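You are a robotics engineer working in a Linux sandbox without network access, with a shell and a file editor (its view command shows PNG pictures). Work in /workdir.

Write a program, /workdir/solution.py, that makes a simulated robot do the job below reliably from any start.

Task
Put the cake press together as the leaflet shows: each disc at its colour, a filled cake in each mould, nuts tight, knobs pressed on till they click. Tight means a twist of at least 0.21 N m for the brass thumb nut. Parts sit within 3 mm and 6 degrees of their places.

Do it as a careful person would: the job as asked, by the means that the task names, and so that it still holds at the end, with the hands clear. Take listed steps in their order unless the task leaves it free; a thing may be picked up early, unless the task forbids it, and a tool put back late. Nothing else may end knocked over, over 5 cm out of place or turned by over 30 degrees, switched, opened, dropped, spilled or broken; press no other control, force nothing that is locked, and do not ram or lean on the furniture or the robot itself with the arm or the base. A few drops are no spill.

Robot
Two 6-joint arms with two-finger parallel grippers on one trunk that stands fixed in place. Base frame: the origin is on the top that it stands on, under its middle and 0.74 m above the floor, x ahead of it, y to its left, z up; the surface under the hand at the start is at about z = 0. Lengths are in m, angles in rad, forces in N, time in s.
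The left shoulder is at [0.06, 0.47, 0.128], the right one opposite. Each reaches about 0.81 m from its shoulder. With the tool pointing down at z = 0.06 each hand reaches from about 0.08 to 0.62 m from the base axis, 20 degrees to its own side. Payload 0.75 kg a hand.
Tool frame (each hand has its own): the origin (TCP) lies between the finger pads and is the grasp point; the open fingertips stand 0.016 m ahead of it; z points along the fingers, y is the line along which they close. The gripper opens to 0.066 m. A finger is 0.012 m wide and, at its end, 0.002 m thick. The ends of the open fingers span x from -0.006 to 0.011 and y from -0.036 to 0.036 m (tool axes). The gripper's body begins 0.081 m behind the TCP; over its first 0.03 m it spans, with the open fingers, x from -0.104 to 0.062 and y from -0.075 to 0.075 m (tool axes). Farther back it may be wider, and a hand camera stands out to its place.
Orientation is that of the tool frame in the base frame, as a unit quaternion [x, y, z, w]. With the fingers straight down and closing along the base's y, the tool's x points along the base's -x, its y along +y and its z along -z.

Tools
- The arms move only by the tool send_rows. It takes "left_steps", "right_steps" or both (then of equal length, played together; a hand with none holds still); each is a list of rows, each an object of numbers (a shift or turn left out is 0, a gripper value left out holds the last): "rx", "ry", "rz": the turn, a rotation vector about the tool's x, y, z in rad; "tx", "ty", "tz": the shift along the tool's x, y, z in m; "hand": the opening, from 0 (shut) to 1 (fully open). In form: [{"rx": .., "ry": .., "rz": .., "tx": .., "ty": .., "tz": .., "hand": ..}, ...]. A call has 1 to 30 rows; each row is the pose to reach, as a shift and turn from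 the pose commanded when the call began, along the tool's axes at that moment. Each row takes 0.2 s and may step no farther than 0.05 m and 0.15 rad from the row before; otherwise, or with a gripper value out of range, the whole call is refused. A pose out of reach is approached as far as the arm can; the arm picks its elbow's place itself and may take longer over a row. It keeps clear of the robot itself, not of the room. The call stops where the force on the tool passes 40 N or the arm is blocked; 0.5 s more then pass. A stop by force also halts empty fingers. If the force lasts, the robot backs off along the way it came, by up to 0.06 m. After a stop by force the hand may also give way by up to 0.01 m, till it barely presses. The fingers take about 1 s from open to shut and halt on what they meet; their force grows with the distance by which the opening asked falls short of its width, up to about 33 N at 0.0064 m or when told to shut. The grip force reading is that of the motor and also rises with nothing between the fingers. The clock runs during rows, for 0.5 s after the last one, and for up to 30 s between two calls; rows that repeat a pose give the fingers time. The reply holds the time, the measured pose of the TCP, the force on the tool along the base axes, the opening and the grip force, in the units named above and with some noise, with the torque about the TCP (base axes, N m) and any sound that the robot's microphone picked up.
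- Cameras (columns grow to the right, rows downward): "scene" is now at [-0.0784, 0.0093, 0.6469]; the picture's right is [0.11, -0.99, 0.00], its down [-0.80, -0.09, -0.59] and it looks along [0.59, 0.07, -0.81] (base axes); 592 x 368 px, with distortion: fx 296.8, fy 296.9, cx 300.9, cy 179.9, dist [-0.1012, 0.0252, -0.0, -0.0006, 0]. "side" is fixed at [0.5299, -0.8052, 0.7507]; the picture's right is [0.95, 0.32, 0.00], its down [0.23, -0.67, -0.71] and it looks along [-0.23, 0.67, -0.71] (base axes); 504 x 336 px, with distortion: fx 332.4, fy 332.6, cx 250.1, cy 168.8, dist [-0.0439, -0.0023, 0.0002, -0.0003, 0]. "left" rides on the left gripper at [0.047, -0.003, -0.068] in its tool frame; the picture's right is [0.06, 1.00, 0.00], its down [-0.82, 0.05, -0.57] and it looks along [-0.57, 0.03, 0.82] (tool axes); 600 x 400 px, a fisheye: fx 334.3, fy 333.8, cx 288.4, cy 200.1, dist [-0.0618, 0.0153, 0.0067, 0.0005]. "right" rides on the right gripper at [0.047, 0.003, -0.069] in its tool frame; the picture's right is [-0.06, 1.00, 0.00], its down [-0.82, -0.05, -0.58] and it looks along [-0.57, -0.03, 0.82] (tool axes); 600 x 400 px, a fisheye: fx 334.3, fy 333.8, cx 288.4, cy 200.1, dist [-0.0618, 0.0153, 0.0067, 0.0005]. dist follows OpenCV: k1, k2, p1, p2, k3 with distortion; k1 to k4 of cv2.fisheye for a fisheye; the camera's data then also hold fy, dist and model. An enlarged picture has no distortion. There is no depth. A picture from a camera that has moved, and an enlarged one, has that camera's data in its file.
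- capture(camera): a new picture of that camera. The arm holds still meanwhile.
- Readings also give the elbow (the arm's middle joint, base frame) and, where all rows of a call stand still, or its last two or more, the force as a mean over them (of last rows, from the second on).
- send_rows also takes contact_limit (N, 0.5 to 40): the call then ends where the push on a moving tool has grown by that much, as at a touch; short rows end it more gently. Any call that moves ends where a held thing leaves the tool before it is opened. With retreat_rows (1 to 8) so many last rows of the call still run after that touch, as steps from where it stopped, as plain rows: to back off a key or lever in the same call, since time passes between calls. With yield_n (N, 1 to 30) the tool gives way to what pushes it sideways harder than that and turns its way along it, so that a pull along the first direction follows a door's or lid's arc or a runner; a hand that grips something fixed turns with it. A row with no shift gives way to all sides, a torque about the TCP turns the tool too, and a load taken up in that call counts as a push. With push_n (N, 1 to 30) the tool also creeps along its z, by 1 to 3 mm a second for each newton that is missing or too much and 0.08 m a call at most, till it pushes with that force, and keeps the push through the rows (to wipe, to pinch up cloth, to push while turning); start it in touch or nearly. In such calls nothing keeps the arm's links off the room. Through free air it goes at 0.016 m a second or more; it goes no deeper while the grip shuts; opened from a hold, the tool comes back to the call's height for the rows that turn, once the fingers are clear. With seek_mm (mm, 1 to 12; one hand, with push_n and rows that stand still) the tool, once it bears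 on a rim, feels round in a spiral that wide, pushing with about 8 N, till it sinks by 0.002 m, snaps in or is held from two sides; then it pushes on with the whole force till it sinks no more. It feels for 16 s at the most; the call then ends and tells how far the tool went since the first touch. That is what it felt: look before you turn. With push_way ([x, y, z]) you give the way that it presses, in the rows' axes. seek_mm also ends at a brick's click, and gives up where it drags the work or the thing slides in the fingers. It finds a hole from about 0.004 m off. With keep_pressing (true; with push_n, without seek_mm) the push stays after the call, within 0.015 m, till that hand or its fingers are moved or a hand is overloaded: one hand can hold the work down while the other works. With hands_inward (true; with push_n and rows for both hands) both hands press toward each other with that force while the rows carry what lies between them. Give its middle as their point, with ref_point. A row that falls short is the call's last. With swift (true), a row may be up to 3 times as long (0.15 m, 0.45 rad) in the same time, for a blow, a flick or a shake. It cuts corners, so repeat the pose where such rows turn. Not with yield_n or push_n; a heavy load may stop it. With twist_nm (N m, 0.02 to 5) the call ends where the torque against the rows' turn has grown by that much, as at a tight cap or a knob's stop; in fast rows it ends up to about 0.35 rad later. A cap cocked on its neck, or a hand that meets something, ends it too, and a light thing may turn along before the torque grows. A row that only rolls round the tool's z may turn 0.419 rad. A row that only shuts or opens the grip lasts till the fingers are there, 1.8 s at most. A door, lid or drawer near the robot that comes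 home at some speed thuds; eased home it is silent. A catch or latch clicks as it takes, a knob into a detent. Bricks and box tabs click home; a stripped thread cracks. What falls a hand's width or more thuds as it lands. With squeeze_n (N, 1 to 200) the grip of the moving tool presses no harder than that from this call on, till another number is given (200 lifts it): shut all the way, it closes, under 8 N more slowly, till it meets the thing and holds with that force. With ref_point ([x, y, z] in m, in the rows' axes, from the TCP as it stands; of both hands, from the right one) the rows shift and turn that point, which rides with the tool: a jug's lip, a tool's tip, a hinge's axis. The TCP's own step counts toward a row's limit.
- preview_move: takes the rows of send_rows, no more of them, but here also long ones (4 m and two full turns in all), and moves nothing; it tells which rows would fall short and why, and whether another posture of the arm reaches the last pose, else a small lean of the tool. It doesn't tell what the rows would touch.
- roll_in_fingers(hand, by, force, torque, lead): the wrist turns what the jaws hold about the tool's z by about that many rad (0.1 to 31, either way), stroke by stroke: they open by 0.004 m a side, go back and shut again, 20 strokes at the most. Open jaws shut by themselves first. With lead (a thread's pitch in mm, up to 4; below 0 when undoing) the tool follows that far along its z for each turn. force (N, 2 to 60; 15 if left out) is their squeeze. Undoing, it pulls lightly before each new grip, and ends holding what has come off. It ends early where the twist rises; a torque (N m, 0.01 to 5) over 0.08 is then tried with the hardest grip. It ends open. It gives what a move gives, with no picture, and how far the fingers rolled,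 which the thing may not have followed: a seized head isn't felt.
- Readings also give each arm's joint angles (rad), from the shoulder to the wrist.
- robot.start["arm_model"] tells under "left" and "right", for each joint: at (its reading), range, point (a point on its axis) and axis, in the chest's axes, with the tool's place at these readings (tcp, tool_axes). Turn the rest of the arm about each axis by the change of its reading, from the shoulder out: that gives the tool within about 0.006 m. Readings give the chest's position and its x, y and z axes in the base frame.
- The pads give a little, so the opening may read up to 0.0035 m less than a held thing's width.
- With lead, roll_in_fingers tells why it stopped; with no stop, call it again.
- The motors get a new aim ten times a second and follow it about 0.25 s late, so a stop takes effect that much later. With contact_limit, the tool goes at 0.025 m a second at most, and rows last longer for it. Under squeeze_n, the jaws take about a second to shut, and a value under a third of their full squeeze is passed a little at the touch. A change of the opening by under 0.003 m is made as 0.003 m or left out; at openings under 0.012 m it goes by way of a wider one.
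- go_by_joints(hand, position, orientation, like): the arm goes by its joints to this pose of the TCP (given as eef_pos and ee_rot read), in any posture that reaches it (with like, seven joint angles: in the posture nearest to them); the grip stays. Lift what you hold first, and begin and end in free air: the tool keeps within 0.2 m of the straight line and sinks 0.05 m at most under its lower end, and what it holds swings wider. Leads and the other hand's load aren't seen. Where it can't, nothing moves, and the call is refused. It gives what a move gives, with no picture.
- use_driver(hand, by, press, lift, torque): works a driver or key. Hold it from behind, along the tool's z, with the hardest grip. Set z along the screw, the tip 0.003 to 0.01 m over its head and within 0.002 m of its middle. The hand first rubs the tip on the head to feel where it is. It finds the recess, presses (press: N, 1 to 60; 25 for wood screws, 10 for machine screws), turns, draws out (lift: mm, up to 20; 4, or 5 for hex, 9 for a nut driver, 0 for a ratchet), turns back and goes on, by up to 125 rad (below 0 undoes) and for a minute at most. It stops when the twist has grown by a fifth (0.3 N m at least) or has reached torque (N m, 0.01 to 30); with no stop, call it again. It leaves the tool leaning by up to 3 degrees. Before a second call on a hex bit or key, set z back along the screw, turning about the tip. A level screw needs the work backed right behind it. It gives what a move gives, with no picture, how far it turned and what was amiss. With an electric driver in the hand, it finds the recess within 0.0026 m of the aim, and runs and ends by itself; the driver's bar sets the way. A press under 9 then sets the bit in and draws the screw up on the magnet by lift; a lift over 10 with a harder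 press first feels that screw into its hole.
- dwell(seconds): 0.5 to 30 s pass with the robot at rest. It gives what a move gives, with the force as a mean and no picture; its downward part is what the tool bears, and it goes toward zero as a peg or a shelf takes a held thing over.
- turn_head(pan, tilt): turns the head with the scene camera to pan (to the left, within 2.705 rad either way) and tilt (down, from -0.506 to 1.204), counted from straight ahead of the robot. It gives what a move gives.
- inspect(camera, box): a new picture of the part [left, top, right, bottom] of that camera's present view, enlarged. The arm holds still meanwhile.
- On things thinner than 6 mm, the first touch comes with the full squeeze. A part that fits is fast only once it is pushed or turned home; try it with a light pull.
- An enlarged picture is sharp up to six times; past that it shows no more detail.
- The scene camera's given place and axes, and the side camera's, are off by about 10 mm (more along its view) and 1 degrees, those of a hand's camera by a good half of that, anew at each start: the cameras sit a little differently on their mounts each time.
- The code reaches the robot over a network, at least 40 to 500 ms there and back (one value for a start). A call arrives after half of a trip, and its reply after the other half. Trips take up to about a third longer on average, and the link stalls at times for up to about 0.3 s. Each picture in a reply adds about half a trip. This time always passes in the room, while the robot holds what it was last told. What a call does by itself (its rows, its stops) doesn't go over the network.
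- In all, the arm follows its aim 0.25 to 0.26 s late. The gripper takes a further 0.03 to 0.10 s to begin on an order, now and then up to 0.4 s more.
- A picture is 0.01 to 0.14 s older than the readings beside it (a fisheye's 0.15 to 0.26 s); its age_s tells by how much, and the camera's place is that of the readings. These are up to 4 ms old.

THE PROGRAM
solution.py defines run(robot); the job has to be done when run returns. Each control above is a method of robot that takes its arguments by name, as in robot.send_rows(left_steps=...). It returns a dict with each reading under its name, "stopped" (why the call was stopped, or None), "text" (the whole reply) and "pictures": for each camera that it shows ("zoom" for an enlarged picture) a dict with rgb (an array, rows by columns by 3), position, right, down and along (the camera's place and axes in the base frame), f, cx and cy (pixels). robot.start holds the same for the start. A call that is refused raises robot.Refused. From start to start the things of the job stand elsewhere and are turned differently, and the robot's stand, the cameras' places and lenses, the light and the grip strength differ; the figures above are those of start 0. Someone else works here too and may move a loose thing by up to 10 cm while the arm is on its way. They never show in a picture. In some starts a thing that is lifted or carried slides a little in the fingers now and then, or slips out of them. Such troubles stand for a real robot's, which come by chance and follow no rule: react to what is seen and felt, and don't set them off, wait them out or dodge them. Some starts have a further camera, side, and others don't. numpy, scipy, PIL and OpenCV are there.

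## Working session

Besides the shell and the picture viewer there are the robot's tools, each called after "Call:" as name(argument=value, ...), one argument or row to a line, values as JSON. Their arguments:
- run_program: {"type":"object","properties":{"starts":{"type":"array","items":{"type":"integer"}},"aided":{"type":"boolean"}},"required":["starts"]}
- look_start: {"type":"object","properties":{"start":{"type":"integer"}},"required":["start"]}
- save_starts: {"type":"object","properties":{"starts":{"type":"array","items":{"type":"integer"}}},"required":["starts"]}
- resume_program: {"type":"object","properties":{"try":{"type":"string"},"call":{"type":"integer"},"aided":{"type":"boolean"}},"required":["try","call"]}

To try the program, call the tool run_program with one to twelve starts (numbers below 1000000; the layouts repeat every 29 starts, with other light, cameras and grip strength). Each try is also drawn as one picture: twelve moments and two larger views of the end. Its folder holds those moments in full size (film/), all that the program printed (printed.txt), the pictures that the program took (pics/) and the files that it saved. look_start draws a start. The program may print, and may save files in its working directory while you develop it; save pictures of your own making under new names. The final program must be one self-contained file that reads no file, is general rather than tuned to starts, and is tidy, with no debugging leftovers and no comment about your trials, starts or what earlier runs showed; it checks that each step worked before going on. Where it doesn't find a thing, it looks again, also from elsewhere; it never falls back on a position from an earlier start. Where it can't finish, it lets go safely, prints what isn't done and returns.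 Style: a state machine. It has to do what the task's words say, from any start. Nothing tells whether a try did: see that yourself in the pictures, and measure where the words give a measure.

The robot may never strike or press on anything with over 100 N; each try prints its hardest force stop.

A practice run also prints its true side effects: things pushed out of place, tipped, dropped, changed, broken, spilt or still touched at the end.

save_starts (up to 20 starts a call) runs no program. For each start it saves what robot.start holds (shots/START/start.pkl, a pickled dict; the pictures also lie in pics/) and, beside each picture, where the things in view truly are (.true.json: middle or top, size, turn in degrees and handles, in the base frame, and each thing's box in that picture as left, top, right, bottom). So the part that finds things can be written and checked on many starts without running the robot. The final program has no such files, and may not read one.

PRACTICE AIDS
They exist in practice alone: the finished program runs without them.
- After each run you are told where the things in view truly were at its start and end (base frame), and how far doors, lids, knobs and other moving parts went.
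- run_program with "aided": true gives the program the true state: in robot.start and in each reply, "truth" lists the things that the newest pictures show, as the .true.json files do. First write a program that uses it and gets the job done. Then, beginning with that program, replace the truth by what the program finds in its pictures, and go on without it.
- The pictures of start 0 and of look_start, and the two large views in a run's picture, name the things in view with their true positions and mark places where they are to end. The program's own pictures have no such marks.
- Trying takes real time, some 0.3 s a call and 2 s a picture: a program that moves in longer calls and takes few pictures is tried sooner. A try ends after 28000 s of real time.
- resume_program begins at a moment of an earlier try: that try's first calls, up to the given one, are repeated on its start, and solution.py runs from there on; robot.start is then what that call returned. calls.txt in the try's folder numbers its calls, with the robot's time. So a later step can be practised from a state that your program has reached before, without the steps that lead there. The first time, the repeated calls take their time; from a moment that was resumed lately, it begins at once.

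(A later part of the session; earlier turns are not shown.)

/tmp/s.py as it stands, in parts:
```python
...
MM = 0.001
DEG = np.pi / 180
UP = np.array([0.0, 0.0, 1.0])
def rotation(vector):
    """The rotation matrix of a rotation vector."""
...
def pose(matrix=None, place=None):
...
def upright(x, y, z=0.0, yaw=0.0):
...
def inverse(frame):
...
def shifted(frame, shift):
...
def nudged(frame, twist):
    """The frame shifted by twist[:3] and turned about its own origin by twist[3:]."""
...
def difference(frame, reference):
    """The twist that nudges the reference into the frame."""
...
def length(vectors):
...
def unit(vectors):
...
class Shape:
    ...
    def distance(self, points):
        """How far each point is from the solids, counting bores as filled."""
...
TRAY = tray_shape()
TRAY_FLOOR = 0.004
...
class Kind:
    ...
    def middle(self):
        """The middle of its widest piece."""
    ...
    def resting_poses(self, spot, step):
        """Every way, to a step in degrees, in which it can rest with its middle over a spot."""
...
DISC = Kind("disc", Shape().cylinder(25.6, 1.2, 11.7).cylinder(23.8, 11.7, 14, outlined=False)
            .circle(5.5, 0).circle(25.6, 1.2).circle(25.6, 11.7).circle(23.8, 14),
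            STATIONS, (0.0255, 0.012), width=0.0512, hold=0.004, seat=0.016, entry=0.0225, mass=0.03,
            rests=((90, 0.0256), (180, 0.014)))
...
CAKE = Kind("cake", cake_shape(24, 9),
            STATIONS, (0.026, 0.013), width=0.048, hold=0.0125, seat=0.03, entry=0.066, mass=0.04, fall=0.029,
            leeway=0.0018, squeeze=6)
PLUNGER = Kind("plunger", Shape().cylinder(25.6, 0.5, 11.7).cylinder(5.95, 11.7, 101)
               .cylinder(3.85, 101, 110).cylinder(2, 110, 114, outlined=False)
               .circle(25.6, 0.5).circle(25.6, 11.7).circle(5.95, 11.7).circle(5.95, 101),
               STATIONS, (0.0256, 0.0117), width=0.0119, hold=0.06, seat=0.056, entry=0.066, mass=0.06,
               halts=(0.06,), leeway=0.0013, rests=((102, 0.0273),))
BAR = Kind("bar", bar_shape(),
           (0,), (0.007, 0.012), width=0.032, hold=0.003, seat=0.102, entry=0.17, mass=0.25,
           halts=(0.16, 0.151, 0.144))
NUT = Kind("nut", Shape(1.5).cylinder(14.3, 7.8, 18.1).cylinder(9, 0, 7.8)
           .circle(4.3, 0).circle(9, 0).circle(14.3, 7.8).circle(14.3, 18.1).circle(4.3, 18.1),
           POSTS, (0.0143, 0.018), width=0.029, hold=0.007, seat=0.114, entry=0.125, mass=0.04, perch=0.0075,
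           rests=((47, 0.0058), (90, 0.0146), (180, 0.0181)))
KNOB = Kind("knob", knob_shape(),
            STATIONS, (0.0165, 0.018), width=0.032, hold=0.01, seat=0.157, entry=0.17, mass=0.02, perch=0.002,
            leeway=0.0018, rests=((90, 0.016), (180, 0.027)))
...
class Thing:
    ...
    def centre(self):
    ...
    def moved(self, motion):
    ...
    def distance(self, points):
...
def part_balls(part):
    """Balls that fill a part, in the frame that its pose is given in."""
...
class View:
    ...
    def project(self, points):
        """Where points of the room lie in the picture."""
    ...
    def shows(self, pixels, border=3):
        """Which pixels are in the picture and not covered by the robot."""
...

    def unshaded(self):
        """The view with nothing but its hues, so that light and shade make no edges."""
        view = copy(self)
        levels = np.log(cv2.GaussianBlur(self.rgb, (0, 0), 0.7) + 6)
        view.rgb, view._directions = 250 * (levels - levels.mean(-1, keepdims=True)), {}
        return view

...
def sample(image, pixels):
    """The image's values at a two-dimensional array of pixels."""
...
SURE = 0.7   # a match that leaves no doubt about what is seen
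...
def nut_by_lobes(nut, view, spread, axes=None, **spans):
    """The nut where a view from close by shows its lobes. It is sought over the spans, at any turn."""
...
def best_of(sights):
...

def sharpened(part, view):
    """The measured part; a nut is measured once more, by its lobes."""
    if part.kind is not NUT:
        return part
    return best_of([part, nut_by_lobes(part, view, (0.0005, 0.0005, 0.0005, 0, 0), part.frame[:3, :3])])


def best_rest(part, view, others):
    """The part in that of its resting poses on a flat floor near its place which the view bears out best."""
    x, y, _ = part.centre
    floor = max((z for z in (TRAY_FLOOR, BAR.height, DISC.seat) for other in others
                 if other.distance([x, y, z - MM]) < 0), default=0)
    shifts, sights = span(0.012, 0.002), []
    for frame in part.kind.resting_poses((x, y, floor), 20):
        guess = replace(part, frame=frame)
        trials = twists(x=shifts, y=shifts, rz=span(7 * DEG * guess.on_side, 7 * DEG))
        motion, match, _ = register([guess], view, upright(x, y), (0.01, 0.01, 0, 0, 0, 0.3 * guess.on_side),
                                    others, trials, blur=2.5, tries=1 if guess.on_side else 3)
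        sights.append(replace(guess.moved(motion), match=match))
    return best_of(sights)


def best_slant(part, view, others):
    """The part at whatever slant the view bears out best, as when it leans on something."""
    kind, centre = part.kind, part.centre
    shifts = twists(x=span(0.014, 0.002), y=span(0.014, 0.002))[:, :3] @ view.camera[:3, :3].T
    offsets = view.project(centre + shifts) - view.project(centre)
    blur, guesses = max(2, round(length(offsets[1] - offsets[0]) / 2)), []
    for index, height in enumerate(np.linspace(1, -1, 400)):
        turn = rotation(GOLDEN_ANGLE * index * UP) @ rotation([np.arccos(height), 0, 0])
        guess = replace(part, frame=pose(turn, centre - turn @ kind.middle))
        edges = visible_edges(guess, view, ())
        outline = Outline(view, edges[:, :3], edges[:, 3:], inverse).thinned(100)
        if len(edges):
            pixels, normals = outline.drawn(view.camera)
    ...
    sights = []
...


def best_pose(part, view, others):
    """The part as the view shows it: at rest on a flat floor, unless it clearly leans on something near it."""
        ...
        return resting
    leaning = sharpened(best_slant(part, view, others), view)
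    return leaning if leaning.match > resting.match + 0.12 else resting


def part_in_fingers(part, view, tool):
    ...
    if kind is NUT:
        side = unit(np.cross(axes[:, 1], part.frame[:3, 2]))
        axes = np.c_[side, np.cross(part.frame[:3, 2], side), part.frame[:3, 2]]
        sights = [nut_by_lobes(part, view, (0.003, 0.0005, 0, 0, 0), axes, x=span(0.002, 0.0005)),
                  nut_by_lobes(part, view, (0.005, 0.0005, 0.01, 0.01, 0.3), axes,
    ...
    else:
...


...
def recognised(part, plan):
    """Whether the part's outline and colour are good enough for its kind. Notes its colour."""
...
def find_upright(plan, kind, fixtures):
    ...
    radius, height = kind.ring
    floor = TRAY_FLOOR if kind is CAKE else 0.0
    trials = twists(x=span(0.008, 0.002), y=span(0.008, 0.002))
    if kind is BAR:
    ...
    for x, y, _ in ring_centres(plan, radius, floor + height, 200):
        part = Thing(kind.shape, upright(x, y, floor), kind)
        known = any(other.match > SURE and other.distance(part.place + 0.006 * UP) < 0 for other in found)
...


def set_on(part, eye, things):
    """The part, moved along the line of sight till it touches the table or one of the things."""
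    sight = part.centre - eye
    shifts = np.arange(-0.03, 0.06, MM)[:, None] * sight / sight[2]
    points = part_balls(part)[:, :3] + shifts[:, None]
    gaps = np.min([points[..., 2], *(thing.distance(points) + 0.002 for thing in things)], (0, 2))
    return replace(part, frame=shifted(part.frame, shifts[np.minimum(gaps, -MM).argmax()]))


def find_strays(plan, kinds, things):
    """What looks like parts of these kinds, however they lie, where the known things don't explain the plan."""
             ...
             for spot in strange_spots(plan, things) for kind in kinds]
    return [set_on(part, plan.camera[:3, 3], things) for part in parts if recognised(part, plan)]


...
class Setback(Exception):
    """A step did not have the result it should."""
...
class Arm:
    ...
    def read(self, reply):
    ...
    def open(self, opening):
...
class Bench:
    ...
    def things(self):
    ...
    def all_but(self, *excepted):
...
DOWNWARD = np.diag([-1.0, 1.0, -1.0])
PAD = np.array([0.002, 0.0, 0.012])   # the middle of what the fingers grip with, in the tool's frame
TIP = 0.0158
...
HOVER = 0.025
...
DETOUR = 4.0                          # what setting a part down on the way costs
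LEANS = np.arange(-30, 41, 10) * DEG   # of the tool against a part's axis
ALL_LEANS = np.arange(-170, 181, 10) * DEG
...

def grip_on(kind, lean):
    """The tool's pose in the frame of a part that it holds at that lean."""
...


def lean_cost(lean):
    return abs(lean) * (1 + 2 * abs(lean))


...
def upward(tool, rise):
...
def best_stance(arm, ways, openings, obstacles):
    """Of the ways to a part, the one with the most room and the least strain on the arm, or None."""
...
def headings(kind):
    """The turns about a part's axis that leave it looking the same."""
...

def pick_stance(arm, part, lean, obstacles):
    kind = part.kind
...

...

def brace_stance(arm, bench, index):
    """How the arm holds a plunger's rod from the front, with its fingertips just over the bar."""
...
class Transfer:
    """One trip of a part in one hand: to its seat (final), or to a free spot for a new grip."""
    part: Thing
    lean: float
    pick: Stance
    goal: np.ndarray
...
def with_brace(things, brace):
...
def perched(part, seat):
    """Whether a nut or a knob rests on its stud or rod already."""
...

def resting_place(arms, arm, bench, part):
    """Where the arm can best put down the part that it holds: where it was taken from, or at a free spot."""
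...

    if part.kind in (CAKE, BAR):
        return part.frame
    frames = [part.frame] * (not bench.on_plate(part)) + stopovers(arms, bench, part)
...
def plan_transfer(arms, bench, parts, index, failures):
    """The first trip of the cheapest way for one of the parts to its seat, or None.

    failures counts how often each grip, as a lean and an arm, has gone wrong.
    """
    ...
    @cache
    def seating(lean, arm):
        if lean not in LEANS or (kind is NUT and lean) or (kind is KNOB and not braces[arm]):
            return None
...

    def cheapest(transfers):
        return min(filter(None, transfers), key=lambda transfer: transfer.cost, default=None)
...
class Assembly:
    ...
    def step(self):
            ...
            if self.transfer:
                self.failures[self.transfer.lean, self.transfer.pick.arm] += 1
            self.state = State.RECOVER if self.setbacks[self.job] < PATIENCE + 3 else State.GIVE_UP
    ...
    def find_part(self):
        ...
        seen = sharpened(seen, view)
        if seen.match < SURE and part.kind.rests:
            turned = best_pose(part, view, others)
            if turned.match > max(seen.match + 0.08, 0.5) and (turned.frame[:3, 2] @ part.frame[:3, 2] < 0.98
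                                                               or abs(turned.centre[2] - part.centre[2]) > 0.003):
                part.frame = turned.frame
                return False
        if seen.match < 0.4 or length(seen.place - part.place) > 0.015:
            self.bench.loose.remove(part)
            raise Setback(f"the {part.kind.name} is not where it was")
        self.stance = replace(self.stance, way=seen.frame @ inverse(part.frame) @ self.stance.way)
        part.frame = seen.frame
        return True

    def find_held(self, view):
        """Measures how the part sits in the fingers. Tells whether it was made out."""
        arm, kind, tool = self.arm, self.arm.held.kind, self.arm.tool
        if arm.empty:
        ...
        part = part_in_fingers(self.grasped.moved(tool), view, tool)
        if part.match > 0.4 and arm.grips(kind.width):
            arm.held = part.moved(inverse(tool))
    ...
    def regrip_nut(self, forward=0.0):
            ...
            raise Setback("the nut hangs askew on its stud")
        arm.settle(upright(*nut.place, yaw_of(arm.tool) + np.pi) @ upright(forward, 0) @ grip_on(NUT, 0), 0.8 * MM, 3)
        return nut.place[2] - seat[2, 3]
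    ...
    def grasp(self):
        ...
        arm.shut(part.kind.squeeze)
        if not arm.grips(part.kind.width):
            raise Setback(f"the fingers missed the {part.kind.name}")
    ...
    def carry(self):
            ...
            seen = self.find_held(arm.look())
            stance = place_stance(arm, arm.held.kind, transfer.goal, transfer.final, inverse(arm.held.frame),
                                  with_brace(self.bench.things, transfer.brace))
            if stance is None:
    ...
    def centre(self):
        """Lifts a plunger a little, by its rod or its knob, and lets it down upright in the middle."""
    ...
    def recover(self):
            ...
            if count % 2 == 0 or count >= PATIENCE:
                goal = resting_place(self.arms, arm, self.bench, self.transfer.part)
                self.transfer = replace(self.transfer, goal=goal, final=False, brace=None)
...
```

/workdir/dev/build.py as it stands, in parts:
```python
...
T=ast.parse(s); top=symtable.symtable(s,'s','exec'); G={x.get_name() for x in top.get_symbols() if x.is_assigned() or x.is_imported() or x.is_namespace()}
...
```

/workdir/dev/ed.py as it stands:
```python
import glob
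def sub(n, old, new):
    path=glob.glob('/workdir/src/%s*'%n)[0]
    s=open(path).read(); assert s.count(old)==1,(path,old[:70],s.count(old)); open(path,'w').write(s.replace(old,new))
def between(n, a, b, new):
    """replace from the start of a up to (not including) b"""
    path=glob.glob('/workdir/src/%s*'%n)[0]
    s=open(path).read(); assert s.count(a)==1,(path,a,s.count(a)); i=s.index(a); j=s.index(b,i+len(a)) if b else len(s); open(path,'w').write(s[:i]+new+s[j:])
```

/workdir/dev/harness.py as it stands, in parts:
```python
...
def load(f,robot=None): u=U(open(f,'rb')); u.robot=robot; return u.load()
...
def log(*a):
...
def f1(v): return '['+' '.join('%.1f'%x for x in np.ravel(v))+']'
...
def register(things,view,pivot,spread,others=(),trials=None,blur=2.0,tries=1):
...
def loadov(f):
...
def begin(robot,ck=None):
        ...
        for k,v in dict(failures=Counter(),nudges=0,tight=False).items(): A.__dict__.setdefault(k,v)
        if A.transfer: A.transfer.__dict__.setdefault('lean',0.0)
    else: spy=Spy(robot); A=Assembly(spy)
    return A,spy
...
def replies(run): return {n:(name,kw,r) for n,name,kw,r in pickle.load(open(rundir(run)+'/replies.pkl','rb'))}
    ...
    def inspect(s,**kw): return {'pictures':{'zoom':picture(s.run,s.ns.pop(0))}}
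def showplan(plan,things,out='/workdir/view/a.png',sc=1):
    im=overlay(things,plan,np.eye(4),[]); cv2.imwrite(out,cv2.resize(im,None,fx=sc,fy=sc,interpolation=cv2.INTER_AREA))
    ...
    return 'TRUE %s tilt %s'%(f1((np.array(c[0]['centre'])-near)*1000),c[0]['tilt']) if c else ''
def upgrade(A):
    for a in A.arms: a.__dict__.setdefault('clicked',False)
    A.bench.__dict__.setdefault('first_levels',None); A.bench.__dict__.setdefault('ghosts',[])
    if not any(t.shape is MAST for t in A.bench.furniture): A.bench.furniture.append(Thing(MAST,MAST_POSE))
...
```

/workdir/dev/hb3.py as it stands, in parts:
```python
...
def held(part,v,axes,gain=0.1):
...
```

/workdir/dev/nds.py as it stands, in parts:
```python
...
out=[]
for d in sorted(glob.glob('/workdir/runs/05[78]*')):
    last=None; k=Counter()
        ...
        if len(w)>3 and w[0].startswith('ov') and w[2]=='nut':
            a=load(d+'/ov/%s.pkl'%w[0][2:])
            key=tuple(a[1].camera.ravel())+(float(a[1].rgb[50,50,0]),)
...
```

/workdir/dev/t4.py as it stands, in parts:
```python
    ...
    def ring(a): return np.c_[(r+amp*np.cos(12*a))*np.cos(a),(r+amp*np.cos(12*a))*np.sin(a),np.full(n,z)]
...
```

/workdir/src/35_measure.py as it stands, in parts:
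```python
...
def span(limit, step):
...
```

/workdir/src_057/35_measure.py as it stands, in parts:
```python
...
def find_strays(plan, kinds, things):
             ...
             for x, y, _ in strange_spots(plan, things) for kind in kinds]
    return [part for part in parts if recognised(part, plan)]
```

```bash
cd /workdir/dev; cat > e9.py <<'E'
from ed import *
between('60','def grip_on','def lean_cost','''@dataclass(frozen=True)
class Grip:
    """How a kind of part is held: at a lean against its axis, as usual or across its widest piece."""

    kind: Kind
    lean: float = 0.0
    wide: bool = False

    @property
    def width(self):
        return 2 * self.kind.ring[0] if self.wide else self.kind.width

    @cached_property
    def tool(self):
        """The tool's pose in the frame of the part."""
        kind = self.kind
        pad, height = PAD * (kind is not NUT, 0, 1), kind.middle[2] if self.wide else kind.hold + TIP - PAD[2]
        if abs(self.lean) > np.pi / 2:
            height = min(height, kind.height - 0.008)
        across = upright(0, 0, height, np.pi / 2 * (kind is BAR))
        return across @ pose(rotation([0, -self.lean, 0]) @ DOWNWARD) @ pose(place=-pad)


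def grips_on(part):
    grips = [Grip(part.kind, lean) for lean in (ALL_LEANS if part.fallen else LEANS)]
    if part.kind is PLUNGER:
        grips += [replace(grip, wide=True) for grip in grips[::2] if abs(grip.lean) > 60 * DEG]
    return grips


''')
between('60','def pick_stance','def brace_stance','''def pick_stance(arm, part, grip, obstacles):
    kind = part.kind
    rise = max(kind.height - kind.hold, part.fallen * kind.width / 2) + HOVER
    ways = [upward(part.frame @ heading @ grip.tool, rise) for heading in headings(kind)]
    return best_stance(arm, ways, grip.width + np.array([0.014, 0.007]), obstacles)


def place_stance(arm, grip, goal, final, obstacles):
    """The stance that puts a part at the goal, as the arm holds it or else as that grip would."""
    kind, tool = grip.kind, inverse(arm.held.frame) if arm.held else grip.tool
    goal = shifted(goal, final * kind.fall * UP)
    rise = kind.entry + 0.012 - goal[2, 3] if final else HOVER
    ways = [upward(goal @ heading @ tool, rise) for heading in headings(kind)]
    return best_stance(arm, ways, grip.width + np.array([0.012, 0.007]), obstacles)


def easiest_pick(arms, part, obstacles):
    """The best stance of either arm at a part, or None."""
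    stances = [(pick_stance(arm, part, grip, obstacles), grip.lean) for grip in grips_on(part) for arm in arms]
    return min(stances, key=lambda pair: pair[0].cost + 10 * lean_cost(pair[1]) if pair[0] else np.inf)[0]


''')
sub('60','''    lean: float
    pick: Stance''','''    grip: Grip
    pick: Stance''')
between('60','def resting_place','    if part.kind in (CAKE, BAR):\n        return part.frame','''def resting_place(arms, bench, transfer):
    """Where the part of a transfer can best be put down again: where it was taken from, or at a free spot."""
    part = transfer.part

    def cost(frame):
        stance = place_stance(transfer.pick.arm, transfer.grip, frame, False, bench.things)
        return stance.cost + DETOUR * (frame is not part.frame) if stance else np.inf

''')
between('60','    @cache\n    def seating','    def cheapest','''    @cache
    def seating(grip, arm):
        if grip.lean not in LEANS or (kind is NUT and grip.lean) or (kind is KNOB and not braces[arm]):
            return None
        stance = place_stance(arm, grip, seat, True, with_brace(bench.things, braces.get(arm)))
        return stance and replace(stance, cost=stance.cost + 7 * (kind is not CAKE) * lean_cost(grip.lean))

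    def first_trip(part, stops):
        frames, options = [part.frame, *stops, seat], list(itertools.product(grips_on(part), arms))
        stances = []
        for frame in frames:
            if frame is seat or (frame is part.frame and perched(part, seat)):
                stances.append([seating(*option) for option in options])
            else:
                stances.append([pick_stance(arm, replace(part, frame=frame), grip, bench.all_but(part))
                                for grip, arm in options])
            if not any(stances[0]):
                return None
        costs = np.array([[stance.cost + failures[grip, arm] + 3 * grip.wide if stance else np.inf
                           for stance, (grip, arm) in zip(row, options)] for row in stances])
        trips = costs[:, None] + costs + DETOUR
        (cost, *_), (stop, *_) = dijkstra(trips.min(-1), indices=len(stops) + 1, return_predecessors=True)
        if cost == np.inf:
            return None
        choice = trips[0, stop].argmin()
        (grip, arm), final = options[choice], frames[stop] is seat
        return Transfer(part, grip, stances[0][choice], frames[stop], final, cost - DETOUR,
                        braces.get(arm) if final else None)

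''')
sub('60','failures counts how often each grip, as a lean and an arm, has gone wrong.','failures counts how often each grip has gone wrong with each arm.')
sub('70','self.failures[self.transfer.lean,','self.failures[self.transfer.grip,')
sub('70','grip_on(NUT, 0)','Grip(NUT).tool')
sub('70','if part.match > 0.4 and arm.grips(kind.width):','if part.match > 0.4 and arm.grips(self.transfer.grip.width):')
sub('70','if not arm.grips(part.kind.width):','if not arm.grips(self.transfer.grip.width):')
sub('70','''place_stance(arm, arm.held.kind, transfer.goal, transfer.final, inverse(arm.held.frame),
''','''place_stance(arm, transfer.grip, transfer.goal, transfer.final,
''')
sub('70','resting_place(self.arms, arm, self.bench, self.transfer.part)','resting_place(self.arms, self.bench, self.transfer)')
E
python e9.py; python build.py /tmp/s.py; python - <<'E'
s=open('harness.py').read()
s=s.replace("        if A.transfer: A.transfer.__dict__.setdefault('lean',0.0)\n","")
s=s.replace("def upgrade(A):\n","def upgrade(A):\n    if A.transfer: A.transfer.__dict__.setdefault('grip',Grip(A.transfer.part.kind,getattr(A.transfer,'lean',0.0)))\n")
open('harness.py','w').write(s)
E
python - <<'E'
from harness import *
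A=load('/workdir/view/A27.pkl'); b=A.bench; p=b.loose[-1]
t=time.process_time(); T=plan_transfer(A.arms,b,[p],0,Counter()); print(T and (T.grip.lean/DEG,T.grip.wide,T.cost,f1(T.goal[:3,3]*1e3)),time.process_time()-t)
E
ls -d ../runs/04* ../runs/05[0-6]* | tr '\n' ' '; grep -l "find_part disc" ../runs/0[345]*/log.txt | xargs grep -c "disc" | tail -30 | tr '\n' ' '; cat right.py | head -40
```

```text
2402 lines
(np.float64(90.0), True, np.float64(31.41208194952805), '[40.0 -226.0 27.3]') 37.00739438
../runs/040_start15 ../runs/041_start19 ../runs/042_start19 ../runs/043_start17 ../runs/044_start17 ../runs/045_start17 ../runs/046_start25 ../runs/047_start25 ../runs/048_start25 ../runs/049_start25 ../runs/050_start101 ../runs/051_start101 ../runs/052_start25 ../runs/053_start25 ../runs/054_start25 ../runs/055_start25 ../runs/056_start25 ../runs/030_start8/log.txt:35 ../runs/032_start19/log.txt:6 ../runs/032_start28/log.txt:6 ../runs/033_start19/log.txt:55 ../runs/037_start11/log.txt:45 ../runs/037_start15/log.txt:55 ../runs/037_start17/log.txt:55 ../runs/037_start20/log.txt:45 ../runs/037_start22/log.txt:65 ../runs/037_start23/log.txt:45 ../runs/037_start25/log.txt:45 ../runs/037_start26/log.txt:45 ../runs/037_start27/log.txt:55 ../runs/037_start28/log.txt:45 ../runs/038_start19/log.txt:12 ../runs/038_start26/log.txt:9 ../runs/038_start28/log.txt:12 ../runs/042_start19/log.txt:6 ../runs/057_start101/log.txt:45 ../runs/057_start15/log.txt:55 ../runs/057_start17/log.txt:58 ../runs/057_start20/log.txt:48 ../runs/057_start22/log.txt:55 ../runs/057_start23/log.txt:45 ../runs/058_start17/log.txt:79 ../runs/058_start2/log.txt:66 ../runs/058_start20/log.txt:63 ../runs/058_start23/log.txt:63 ../runs/058_start25/log.txt:63 ../runs/058_start27/log.txt:79 lib.brace_stance=lambda arm,bench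,index: Stance(arm,np.array([park_pose(arm)]),.03,0)
A.bench.loose=[]
go(A,spy,until=lambda A:A.state is State.CHOOSE)
tried=Counter(); looked=[]
def choose():
    b=A.bench
    for kind in (PLUNGER,NUT,KNOB,MOULD,DISC):
        for part in [p for p in b.loose if p.kind is kind]:
            A.job=(kind,0); A.setbacks=Counter()
            if tried[kind]>=8: continue
            if not part.fallen and kind in(NUT,KNOB,DISC) and not any(length(part.place-q)<.01 for q in looked) and not (A.transfer and A.transfer.part is part):
                looked.append(part.place.copy()); st=easiest_pick(A.arms,part,b.all_but(part))
                if st:
                    A.transfer=Transfer(part,0,st,upright(1,1),False,0)
                    A.approach()
            if part.fallen:
                tried[kind]+=1
                T=plan_transfer(A.arms,b,[part],1,A.failures)
                log('PLAN',kind.name,f1(part.place*1000),'%.0f'%(lean_of(part.frame)/DEG),T and 'grip %.0f -> tilt %.0f'%(T.lean/DEG,lean_of(T.goal)/DEG))
                if T: A.transfer=T; return State.APPROACH
                tried[kind]-=.75
    return State.INSPECT
Assembly.choose=lambda self:choose()
go(A,spy)
```

```bash
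cd /workdir/dev; for r in 038_start19 038_start26 038_start28 042_start19; do echo $r $(grep "find_part disc" ../runs/$r/log.txt | awk '{print $1,$4}'); done; cat > t12.py <<'E'
from harness import *
out=[]
for d in sorted(glob.glob('/workdir/runs/038*')+glob.glob('/workdir/runs/042*')+glob.glob('/workdir/runs/032*')+glob.glob('/workdir/runs/05[78]*')):
    for l in open(d+'/log.txt'):
        w=l.split()
        if len(w)>3 and w[1]=='find_part' and w[2]=='disc' and float(w[3][2:])>.5:
            try: a=loadov(d+'/ov/%s.pkl'%w[0][2:])
            except Exception as e: continue
            p=a[0][0].moved(register(*a)[0]); v=a[1]
            if p.on_side: continue
            g=span(.027,.0003); pts=np.dstack([*np.meshgrid(g,g),np.full((len(g),len(g)),.014)])+p.place*(1,1,0)
            px=v.project(pts); im=sample(v.rgb,px); im[~v.shows(px)]=0
            out.append((os.path.basename(d),w[0],im))
pickle.dump(out,open('/workdir/view/discs.pkl','wb')); print(len(out))
S=[o for o in out if o[0]<'05']; S+=out[len(S)::9]; S=S[:28]
ims=[cv2.putText(np.clip(o[2],0,255).astype(np.uint8)[...,::-1].copy(),o[0][1:3]+o[0][9:]+o[1],(2,12),0,.45,(255,255,255)) for o in S]
while len(ims)%7: ims.append(ims[0]*0)
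cv2.imwrite('/workdir/view/a.png',np.vstack([np.hstack(ims[i:i+7]) for i in range(0,len(ims),7)]))
E
python t12.py
```

```text
038_start19 ov25 m=0.80 ov26 m=0.81 ov27 m=0.82 ov28 m=0.84 ov29 m=0.81 ov30 m=0.87
038_start26 ov25 m=0.74 ov26 m=0.87 ov27 m=0.76 ov28 m=0.81 ov29 m=0.72 ov30 m=0.80
038_start28 ov24 m=0.83 ov25 m=0.82 ov26 m=0.85 ov27 m=0.86 ov28 m=0.87 ov29 m=0.88
042_start19 ov492 m=0.86 ov493 m=0.88 ov494 m=0.82 ov495 m=0.86 ov496 m=0.83 ov497 m=0.81
110
```

View /workdir/view/a.png

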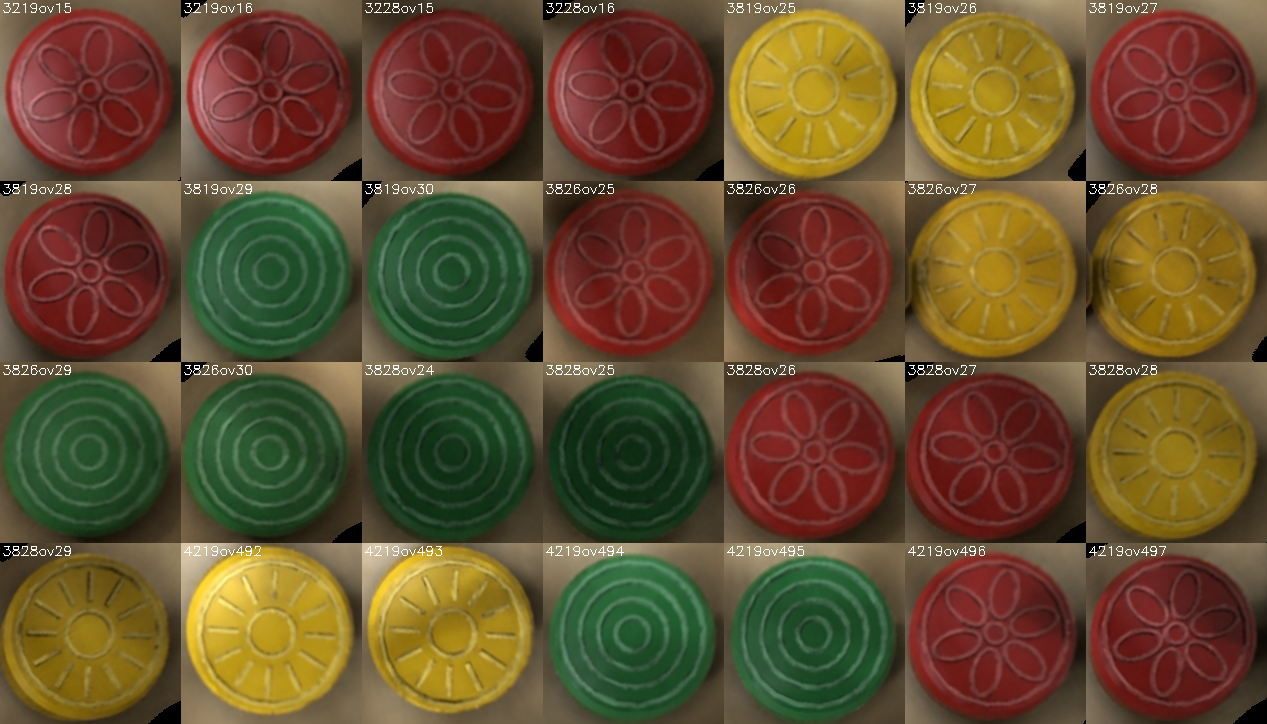

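```bash
cd /workdir/dev; ls -d ../runs/039*; cat > t13.py <<'E'
from harness import *
def relief(disc,view):
    steps=span(0.02,0.0004); grid=np.dstack([*np.meshgrid(steps,steps),np.full((len(steps),)*2,0.006)])
    pixels=view.project(grid+disc.centre)
    face=np.log(sample(view.rgb,pixels).sum(-1)+10)
    fine=np.abs(cv2.GaussianBlur(face,(0,0),1)-cv2.GaussianBlur(face,(0,0),3))
    return np.percentile(fine[np.abs(length(grid[...,:2])-0.015)<0.004],85)
out=[]; ims=[]
for d in sorted(glob.glob('/workdir/runs/03[89]*')+glob.glob('/workdir/runs/04*')+glob.glob('/workdir/runs/05[78]*')):
    if not os.path.exists(d+'/log.txt'): continue
    for l in open(d+'/log.txt'):
        w=l.split()
        if len(w)>3 and w[1]=='find_part' and w[2]=='disc' and float(w[3][2:])>.4:
            try: a=loadov(d+'/ov/%s.pkl'%w[0][2:])
            except Exception as e: continue
            p=a[0][0].moved(register(*a)[0]); v=a[1]
            if p.on_side: continue
            out.append((round(relief(p,v)*1e3,1),os.path.basename(d),w[0],w[3]))
out.sort(); print(out[:8],len(out),out[len(out)//2],out[-1])
for run in ('038_start26','038_start28'):
    R=replies(run); print(run,{(t['name'][:3],t['tilt'],tuple(t['centre'])):n for n in R for t in R[n][2].get('truth') or [] if 'disc' in t['name'] and t['tilt']>170 and R[n][0]=='capture'})
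E
python t13.py
```

```text
../runs/039_start15
[(np.float32(33.4), '057_start22', 'ov27', 'm=0.78'), (np.float32(34.3), '038_start26', 'ov27', 'm=0.76'), (np.float32(34.8), '058_start27', 'ov33', 'm=0.87'), (np.float32(35.5), '058_start17', 'ov33', 'm=0.79'), (np.float32(35.9), '058_start2', 'ov34', 'm=0.79'), (np.float32(38.2), '058_start27', 'ov34', 'm=0.90'), (np.float32(38.9), '057_start17', 'ov28', 'm=0.89'), (np.float32(40.4), '057_start22', 'ov28', 'm=0.87')] 106 (np.float32(100.3), '057_start22', 'ov16', 'm=0.84') (np.float32(150.6), '058_start20', 'ov52', 'm=0.76')
038_start26 {}
038_start28 {}
```

```bash
cd /workdir/dev; cat > e10.py <<'E'
from ed import *
between('35','def sharpened','    shifts, sights = span(0.012','''def shows_pattern(disc, view):
    """Whether the face that a disc turns upward has the fine relief of a pattern."""
    steps = span(0.02, 0.0004)
    grid = np.dstack([*np.meshgrid(steps, steps), np.full((len(steps), len(steps)), 0.006)])
    face = np.log(sample(view.rgb, view.project(disc.centre + grid)).sum(-1) + 10)
    relief = np.abs(cv2.GaussianBlur(face, (0, 0), 1) - cv2.GaussianBlur(face, (0, 0), 3))
    return np.percentile(relief[np.abs(length(grid[..., :2]) - 0.015) < 0.004], 85) > 0.02


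def sharpened(part, view):
    """The measured part with what only a view from close by tells: a nut's lobes, and which side of a disc is up."""
    close = view.focal[0] * MM > 2 * length(part.centre - view.camera[:3, 3])
    if close and part.kind is NUT:
        return best_of([part, nut_by_lobes(part, view, (0.0005, 0.0005, 0.0005, 0, 0), part.frame[:3, :3])])
    if part.kind is DISC and not part.on_side and part.fallen == (not close or shows_pattern(part, view)):
        return replace(part, frame=part.frame @ pose(rotation([np.pi, 0, 0]), DISC.height * UP))
    return part


def floor_at(x, y, things):
    """The height of the flat surface on which a part would rest at a spot."""
    return max((z for z in (TRAY_FLOOR, BAR.height, DISC.seat) for thing in things
                if thing.distance([x, y, z - MM]) < 0), default=0)


def best_rest(part, view, others):
    """The part in that of its resting poses on a flat floor near its place which the view bears out best."""
    x, y, _ = part.centre
''')
sub('35','part.kind.resting_poses((x, y, floor), 20)','part.kind.resting_poses((x, y, floor_at(x, y, others)), 20)')
sub('35','''    floor = TRAY_FLOOR if kind is CAKE else 0.0
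''','''    floor = TRAY_FLOOR * (kind is CAKE and all(thing.shape is not TRAY for thing in fixtures))
''')
sub('35','upright(x, y, floor), kind)','upright(x, y, floor or floor_at(x, y, fixtures)), kind)')
between('35','def set_on','def find_strays','')
sub('35','def best_slant','''def set_on(part, eye, things):
    """The part, moved along the line of sight till it touches the table or one of the things."""
    sight = part.centre - eye
    shifts = np.arange(-0.03, 0.06, MM)[:, None] * sight / sight[2]
    points = part_balls(part)[:, :3] + shifts[:, None]
    gaps = np.min([points[..., 2], *(thing.distance(points) for thing in things)], (0, 2))
    return replace(part, frame=shifted(part.frame, shifts[(shifts[:, 2] - 10 * np.minimum(gaps, 0)).argmin()]))


def best_slant''')
sub('35','''    return [set_on(part, plan.camera[:3, 3], things) for part in parts if recognised(part, plan)]''','''    return [part for part in parts if recognised(part, plan)]''')
sub('35','''    leaning = sharpened(best_slant(part, view, others), view)
''','''    leaning = sharpened(best_slant(part, view, others), view)
    if not view.close_to(leaning.centre):
        leaning = set_on(leaning, view.camera[:3, 3], others)
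''')
sub('35','''    close = view.focal[0] * MM > 2 * length(part.centre - view.camera[:3, 3])
''','''    close = view.close_to(part.centre)
''')
sub('30','''    def unshaded(self):''','''    def close_to(self, point):
        """Whether the picture shows details of less than a millimetre there."""
        return self.focal[0] * MM > 1.8 * length(point - self.camera[:3, 3])

    def unshaded(self):''')
between('70','        if seen.match < SURE and part.kind.rests:','    def find_held','''        if seen.match < SURE and part.kind.rests:
            turned = best_pose(part, view, others)
            if turned.match > max(seen.match + 0.08, 0.5):
                seen = turned
        if seen.match < 0.4 or length(seen.centre - part.centre) > 0.015:
            self.bench.loose.remove(part)
            self.bench.ghosts.append(part)
            raise Setback(f"the {part.kind.name} is not where it was")
        turn = np.cross(part.axis, seen.axis) if not long else difference(seen.frame, part.frame)[3:]
        as_thought = seen.axis @ part.axis > 0.98 and abs(seen.centre[2] - part.centre[2]) < 0.003
        frame = nudged(part.frame, np.r_[seen.place - part.place, turn]) if as_thought else seen.frame
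        self.stance = replace(self.stance, way=frame @ inverse(part.frame) @ self.stance.way)
        part.frame = frame
        return as_thought

''')
sub('25','''    @property
    def tilt(self):
        return np.arccos(np.clip(self.frame[2, 2], -1, 1))
''','''    @property
    def axis(self):
        return self.frame[:3, 2]

    @property
    def tilt(self):
        return np.arccos(np.clip(self.frame[2, 2], -1, 1))
''')
sub('35','''        side = unit(np.cross(axes[:, 1], part.frame[:3, 2]))
        axes = np.c_[side, np.cross(part.frame[:3, 2], side), part.frame[:3, 2]]
''','''        side = unit(np.cross(axes[:, 1], part.axis))
        axes = np.c_[side, np.cross(part.axis, side), part.axis]
''')
sub('70','''turn = np.cross(part.axis, seen.axis) if not long else difference(seen.frame, part.frame)[3:]''','''turn = difference(seen.frame, part.frame)[3:] if long else np.cross(part.axis, seen.axis)''')
E
python e10.py; python build.py /tmp/s.py; cat wrapper.py; python sum.py 058_start20 | grep -A4 "cake" | cut -c1-330 | head -14; python sk.py 058
```

```text
2429 lines
import sys; sys.path.insert(0,'/workdir/dev')
from harness import *
def run(robot):
    ck=open('/workdir/dev/resume.txt').read().split()
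    A,spy=begin(robot,glob.glob(rundir(ck[0])+'/ck/%s*'%ck[1])[0] if ck and robot.start.get('clock',1)>0 else None)
    exec(open('/workdir/dev/script.py').read(),dict(globals(),A=A,spy=spy))
#246 cake 0 r l30 c6.7: w=41.3 ov135:rece0.00 ov137:rece0.00 SINK_CAKE#272 t=562 [2.0 -2.2 0.0] tilt 0.0 TRUE [2.6 -1.9 0.0] tilt 0 CENTRE_CAKE#288 t=587 [1.6 0.6 0.0] tilt 0.0 TRUE [1.6 0.1 0.0] tilt 0
#303 cake 1 r l10 c2.1: w=41.3
   !! SINK_CAKE: the cake does not leave the fingers SINK_CAKE#328
   !! SINK_CAKE: the cake does not leave the fingers SINK_CAKE#352 ov158:part0.44 t=712 [0.3 -0.2 0.0] tilt 0.0 TRUE [2.0 0.0 -0.1] tilt 0
#376 cake 1 r l10 c2.5: w=41.9
   !! SINK_CAKE: the cake does not leave the fingers SINK_CAKE#402 SINK_CAKE#428 t=838 [-3.0 -0.9 0.0] tilt 0.0 TRUE [-2.4 0.1 0.0] tilt 0 CENTRE_CAKE#441 t=862 [-1.2 -0.0 0.0] tilt 0.0 TRUE [-1.4 1.1 0.0] tilt 0
#456 cake 2 r l0 c0.0: w=40.6 SINK_CAKE#483 t=936 [3.0 -1.3 0.0] tilt 0.0 TRUE [3.6 -1.9 0.0] tilt 0 CENTRE_CAKE#494 t=964 [1.0 0.4 0.0] tilt 0.0 TRUE [1.6 0.1 0.0] tilt 0
#511 plunger 0 r RELAY l0 c4.1: w=10.9 t=1012 [0.2 0.0 -0.0] tilt 1.0 TRUE [1.0 0.0 0.0] tilt 0
#535 plunger 0 l l1 c0.1: w=10.9 ENTER#567 t=1087 [0.3 0.3 -2.6] tilt 0.1 TRUE [0.6 0.1 0.0] tilt 0
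#575 plunger 1 r RELAY l0 c4.2: w=10.9 t=1151 [0.1 0.8 0.0] tilt 1.1 TRUE [1.0 1.0 0.0] tilt 0
#603 plunger 1 l l1 c0.1: w=10.9 ENTER#634 t=1223 [0.7 -0.9 -2.2] tilt 0.2 TRUE [1.6 0.1 0.0] tilt 0
17 l10 n1 w41>41 fall 17>17 t0 mz0 | l0 n2 w40>40 fall 16>16 t1 mz0 | l0 n3 w41>43 fall 15>-0 t0 mz0
2 l30 n1 w41>43 fall 19>-0 t0 mz0 | l10 n1 w42>43 fall 19>-0 t0 mz0 | l0 n2 w42>43 fall 16>-0 t0 mz0
20 l30 n2 w41>42 fall 18>18 t1 mz0 | l10 n2 w40>40 fall 15>15 t0 mz0 | l10 n2 w40>40 fall 14>14 t0 mz0 | l10 n2 w41>41 fall 15>15 t0 mz0 | l10 n2 w40>40 fall 16>-0 t0 mz0 | l0 n2 w41>41 fall 14>14 t1 mz0
23 l20 n1 w41>43 fall 17>-0 t0 mz0 | l0 n2 w41>42 fall 15>-0 t0 mz0 | l0 n1 w42>43 fall 16>-0 t0 mz0
25 l30 n1 w42>44 fall 19>-0 t0 mz0 | l10 n1 w41>43 fall 19>-0 t0 mz0 | l0 n1 w42>43 fall 16>-0 t0 mz0
27 l10 n1 w40>41 fall 17>15 t1 mz0 | l0 n1 w42>42 fall 16>16 t0 mz0 | l0 n1 w41>41 fall 15>15 t3 mz0
```

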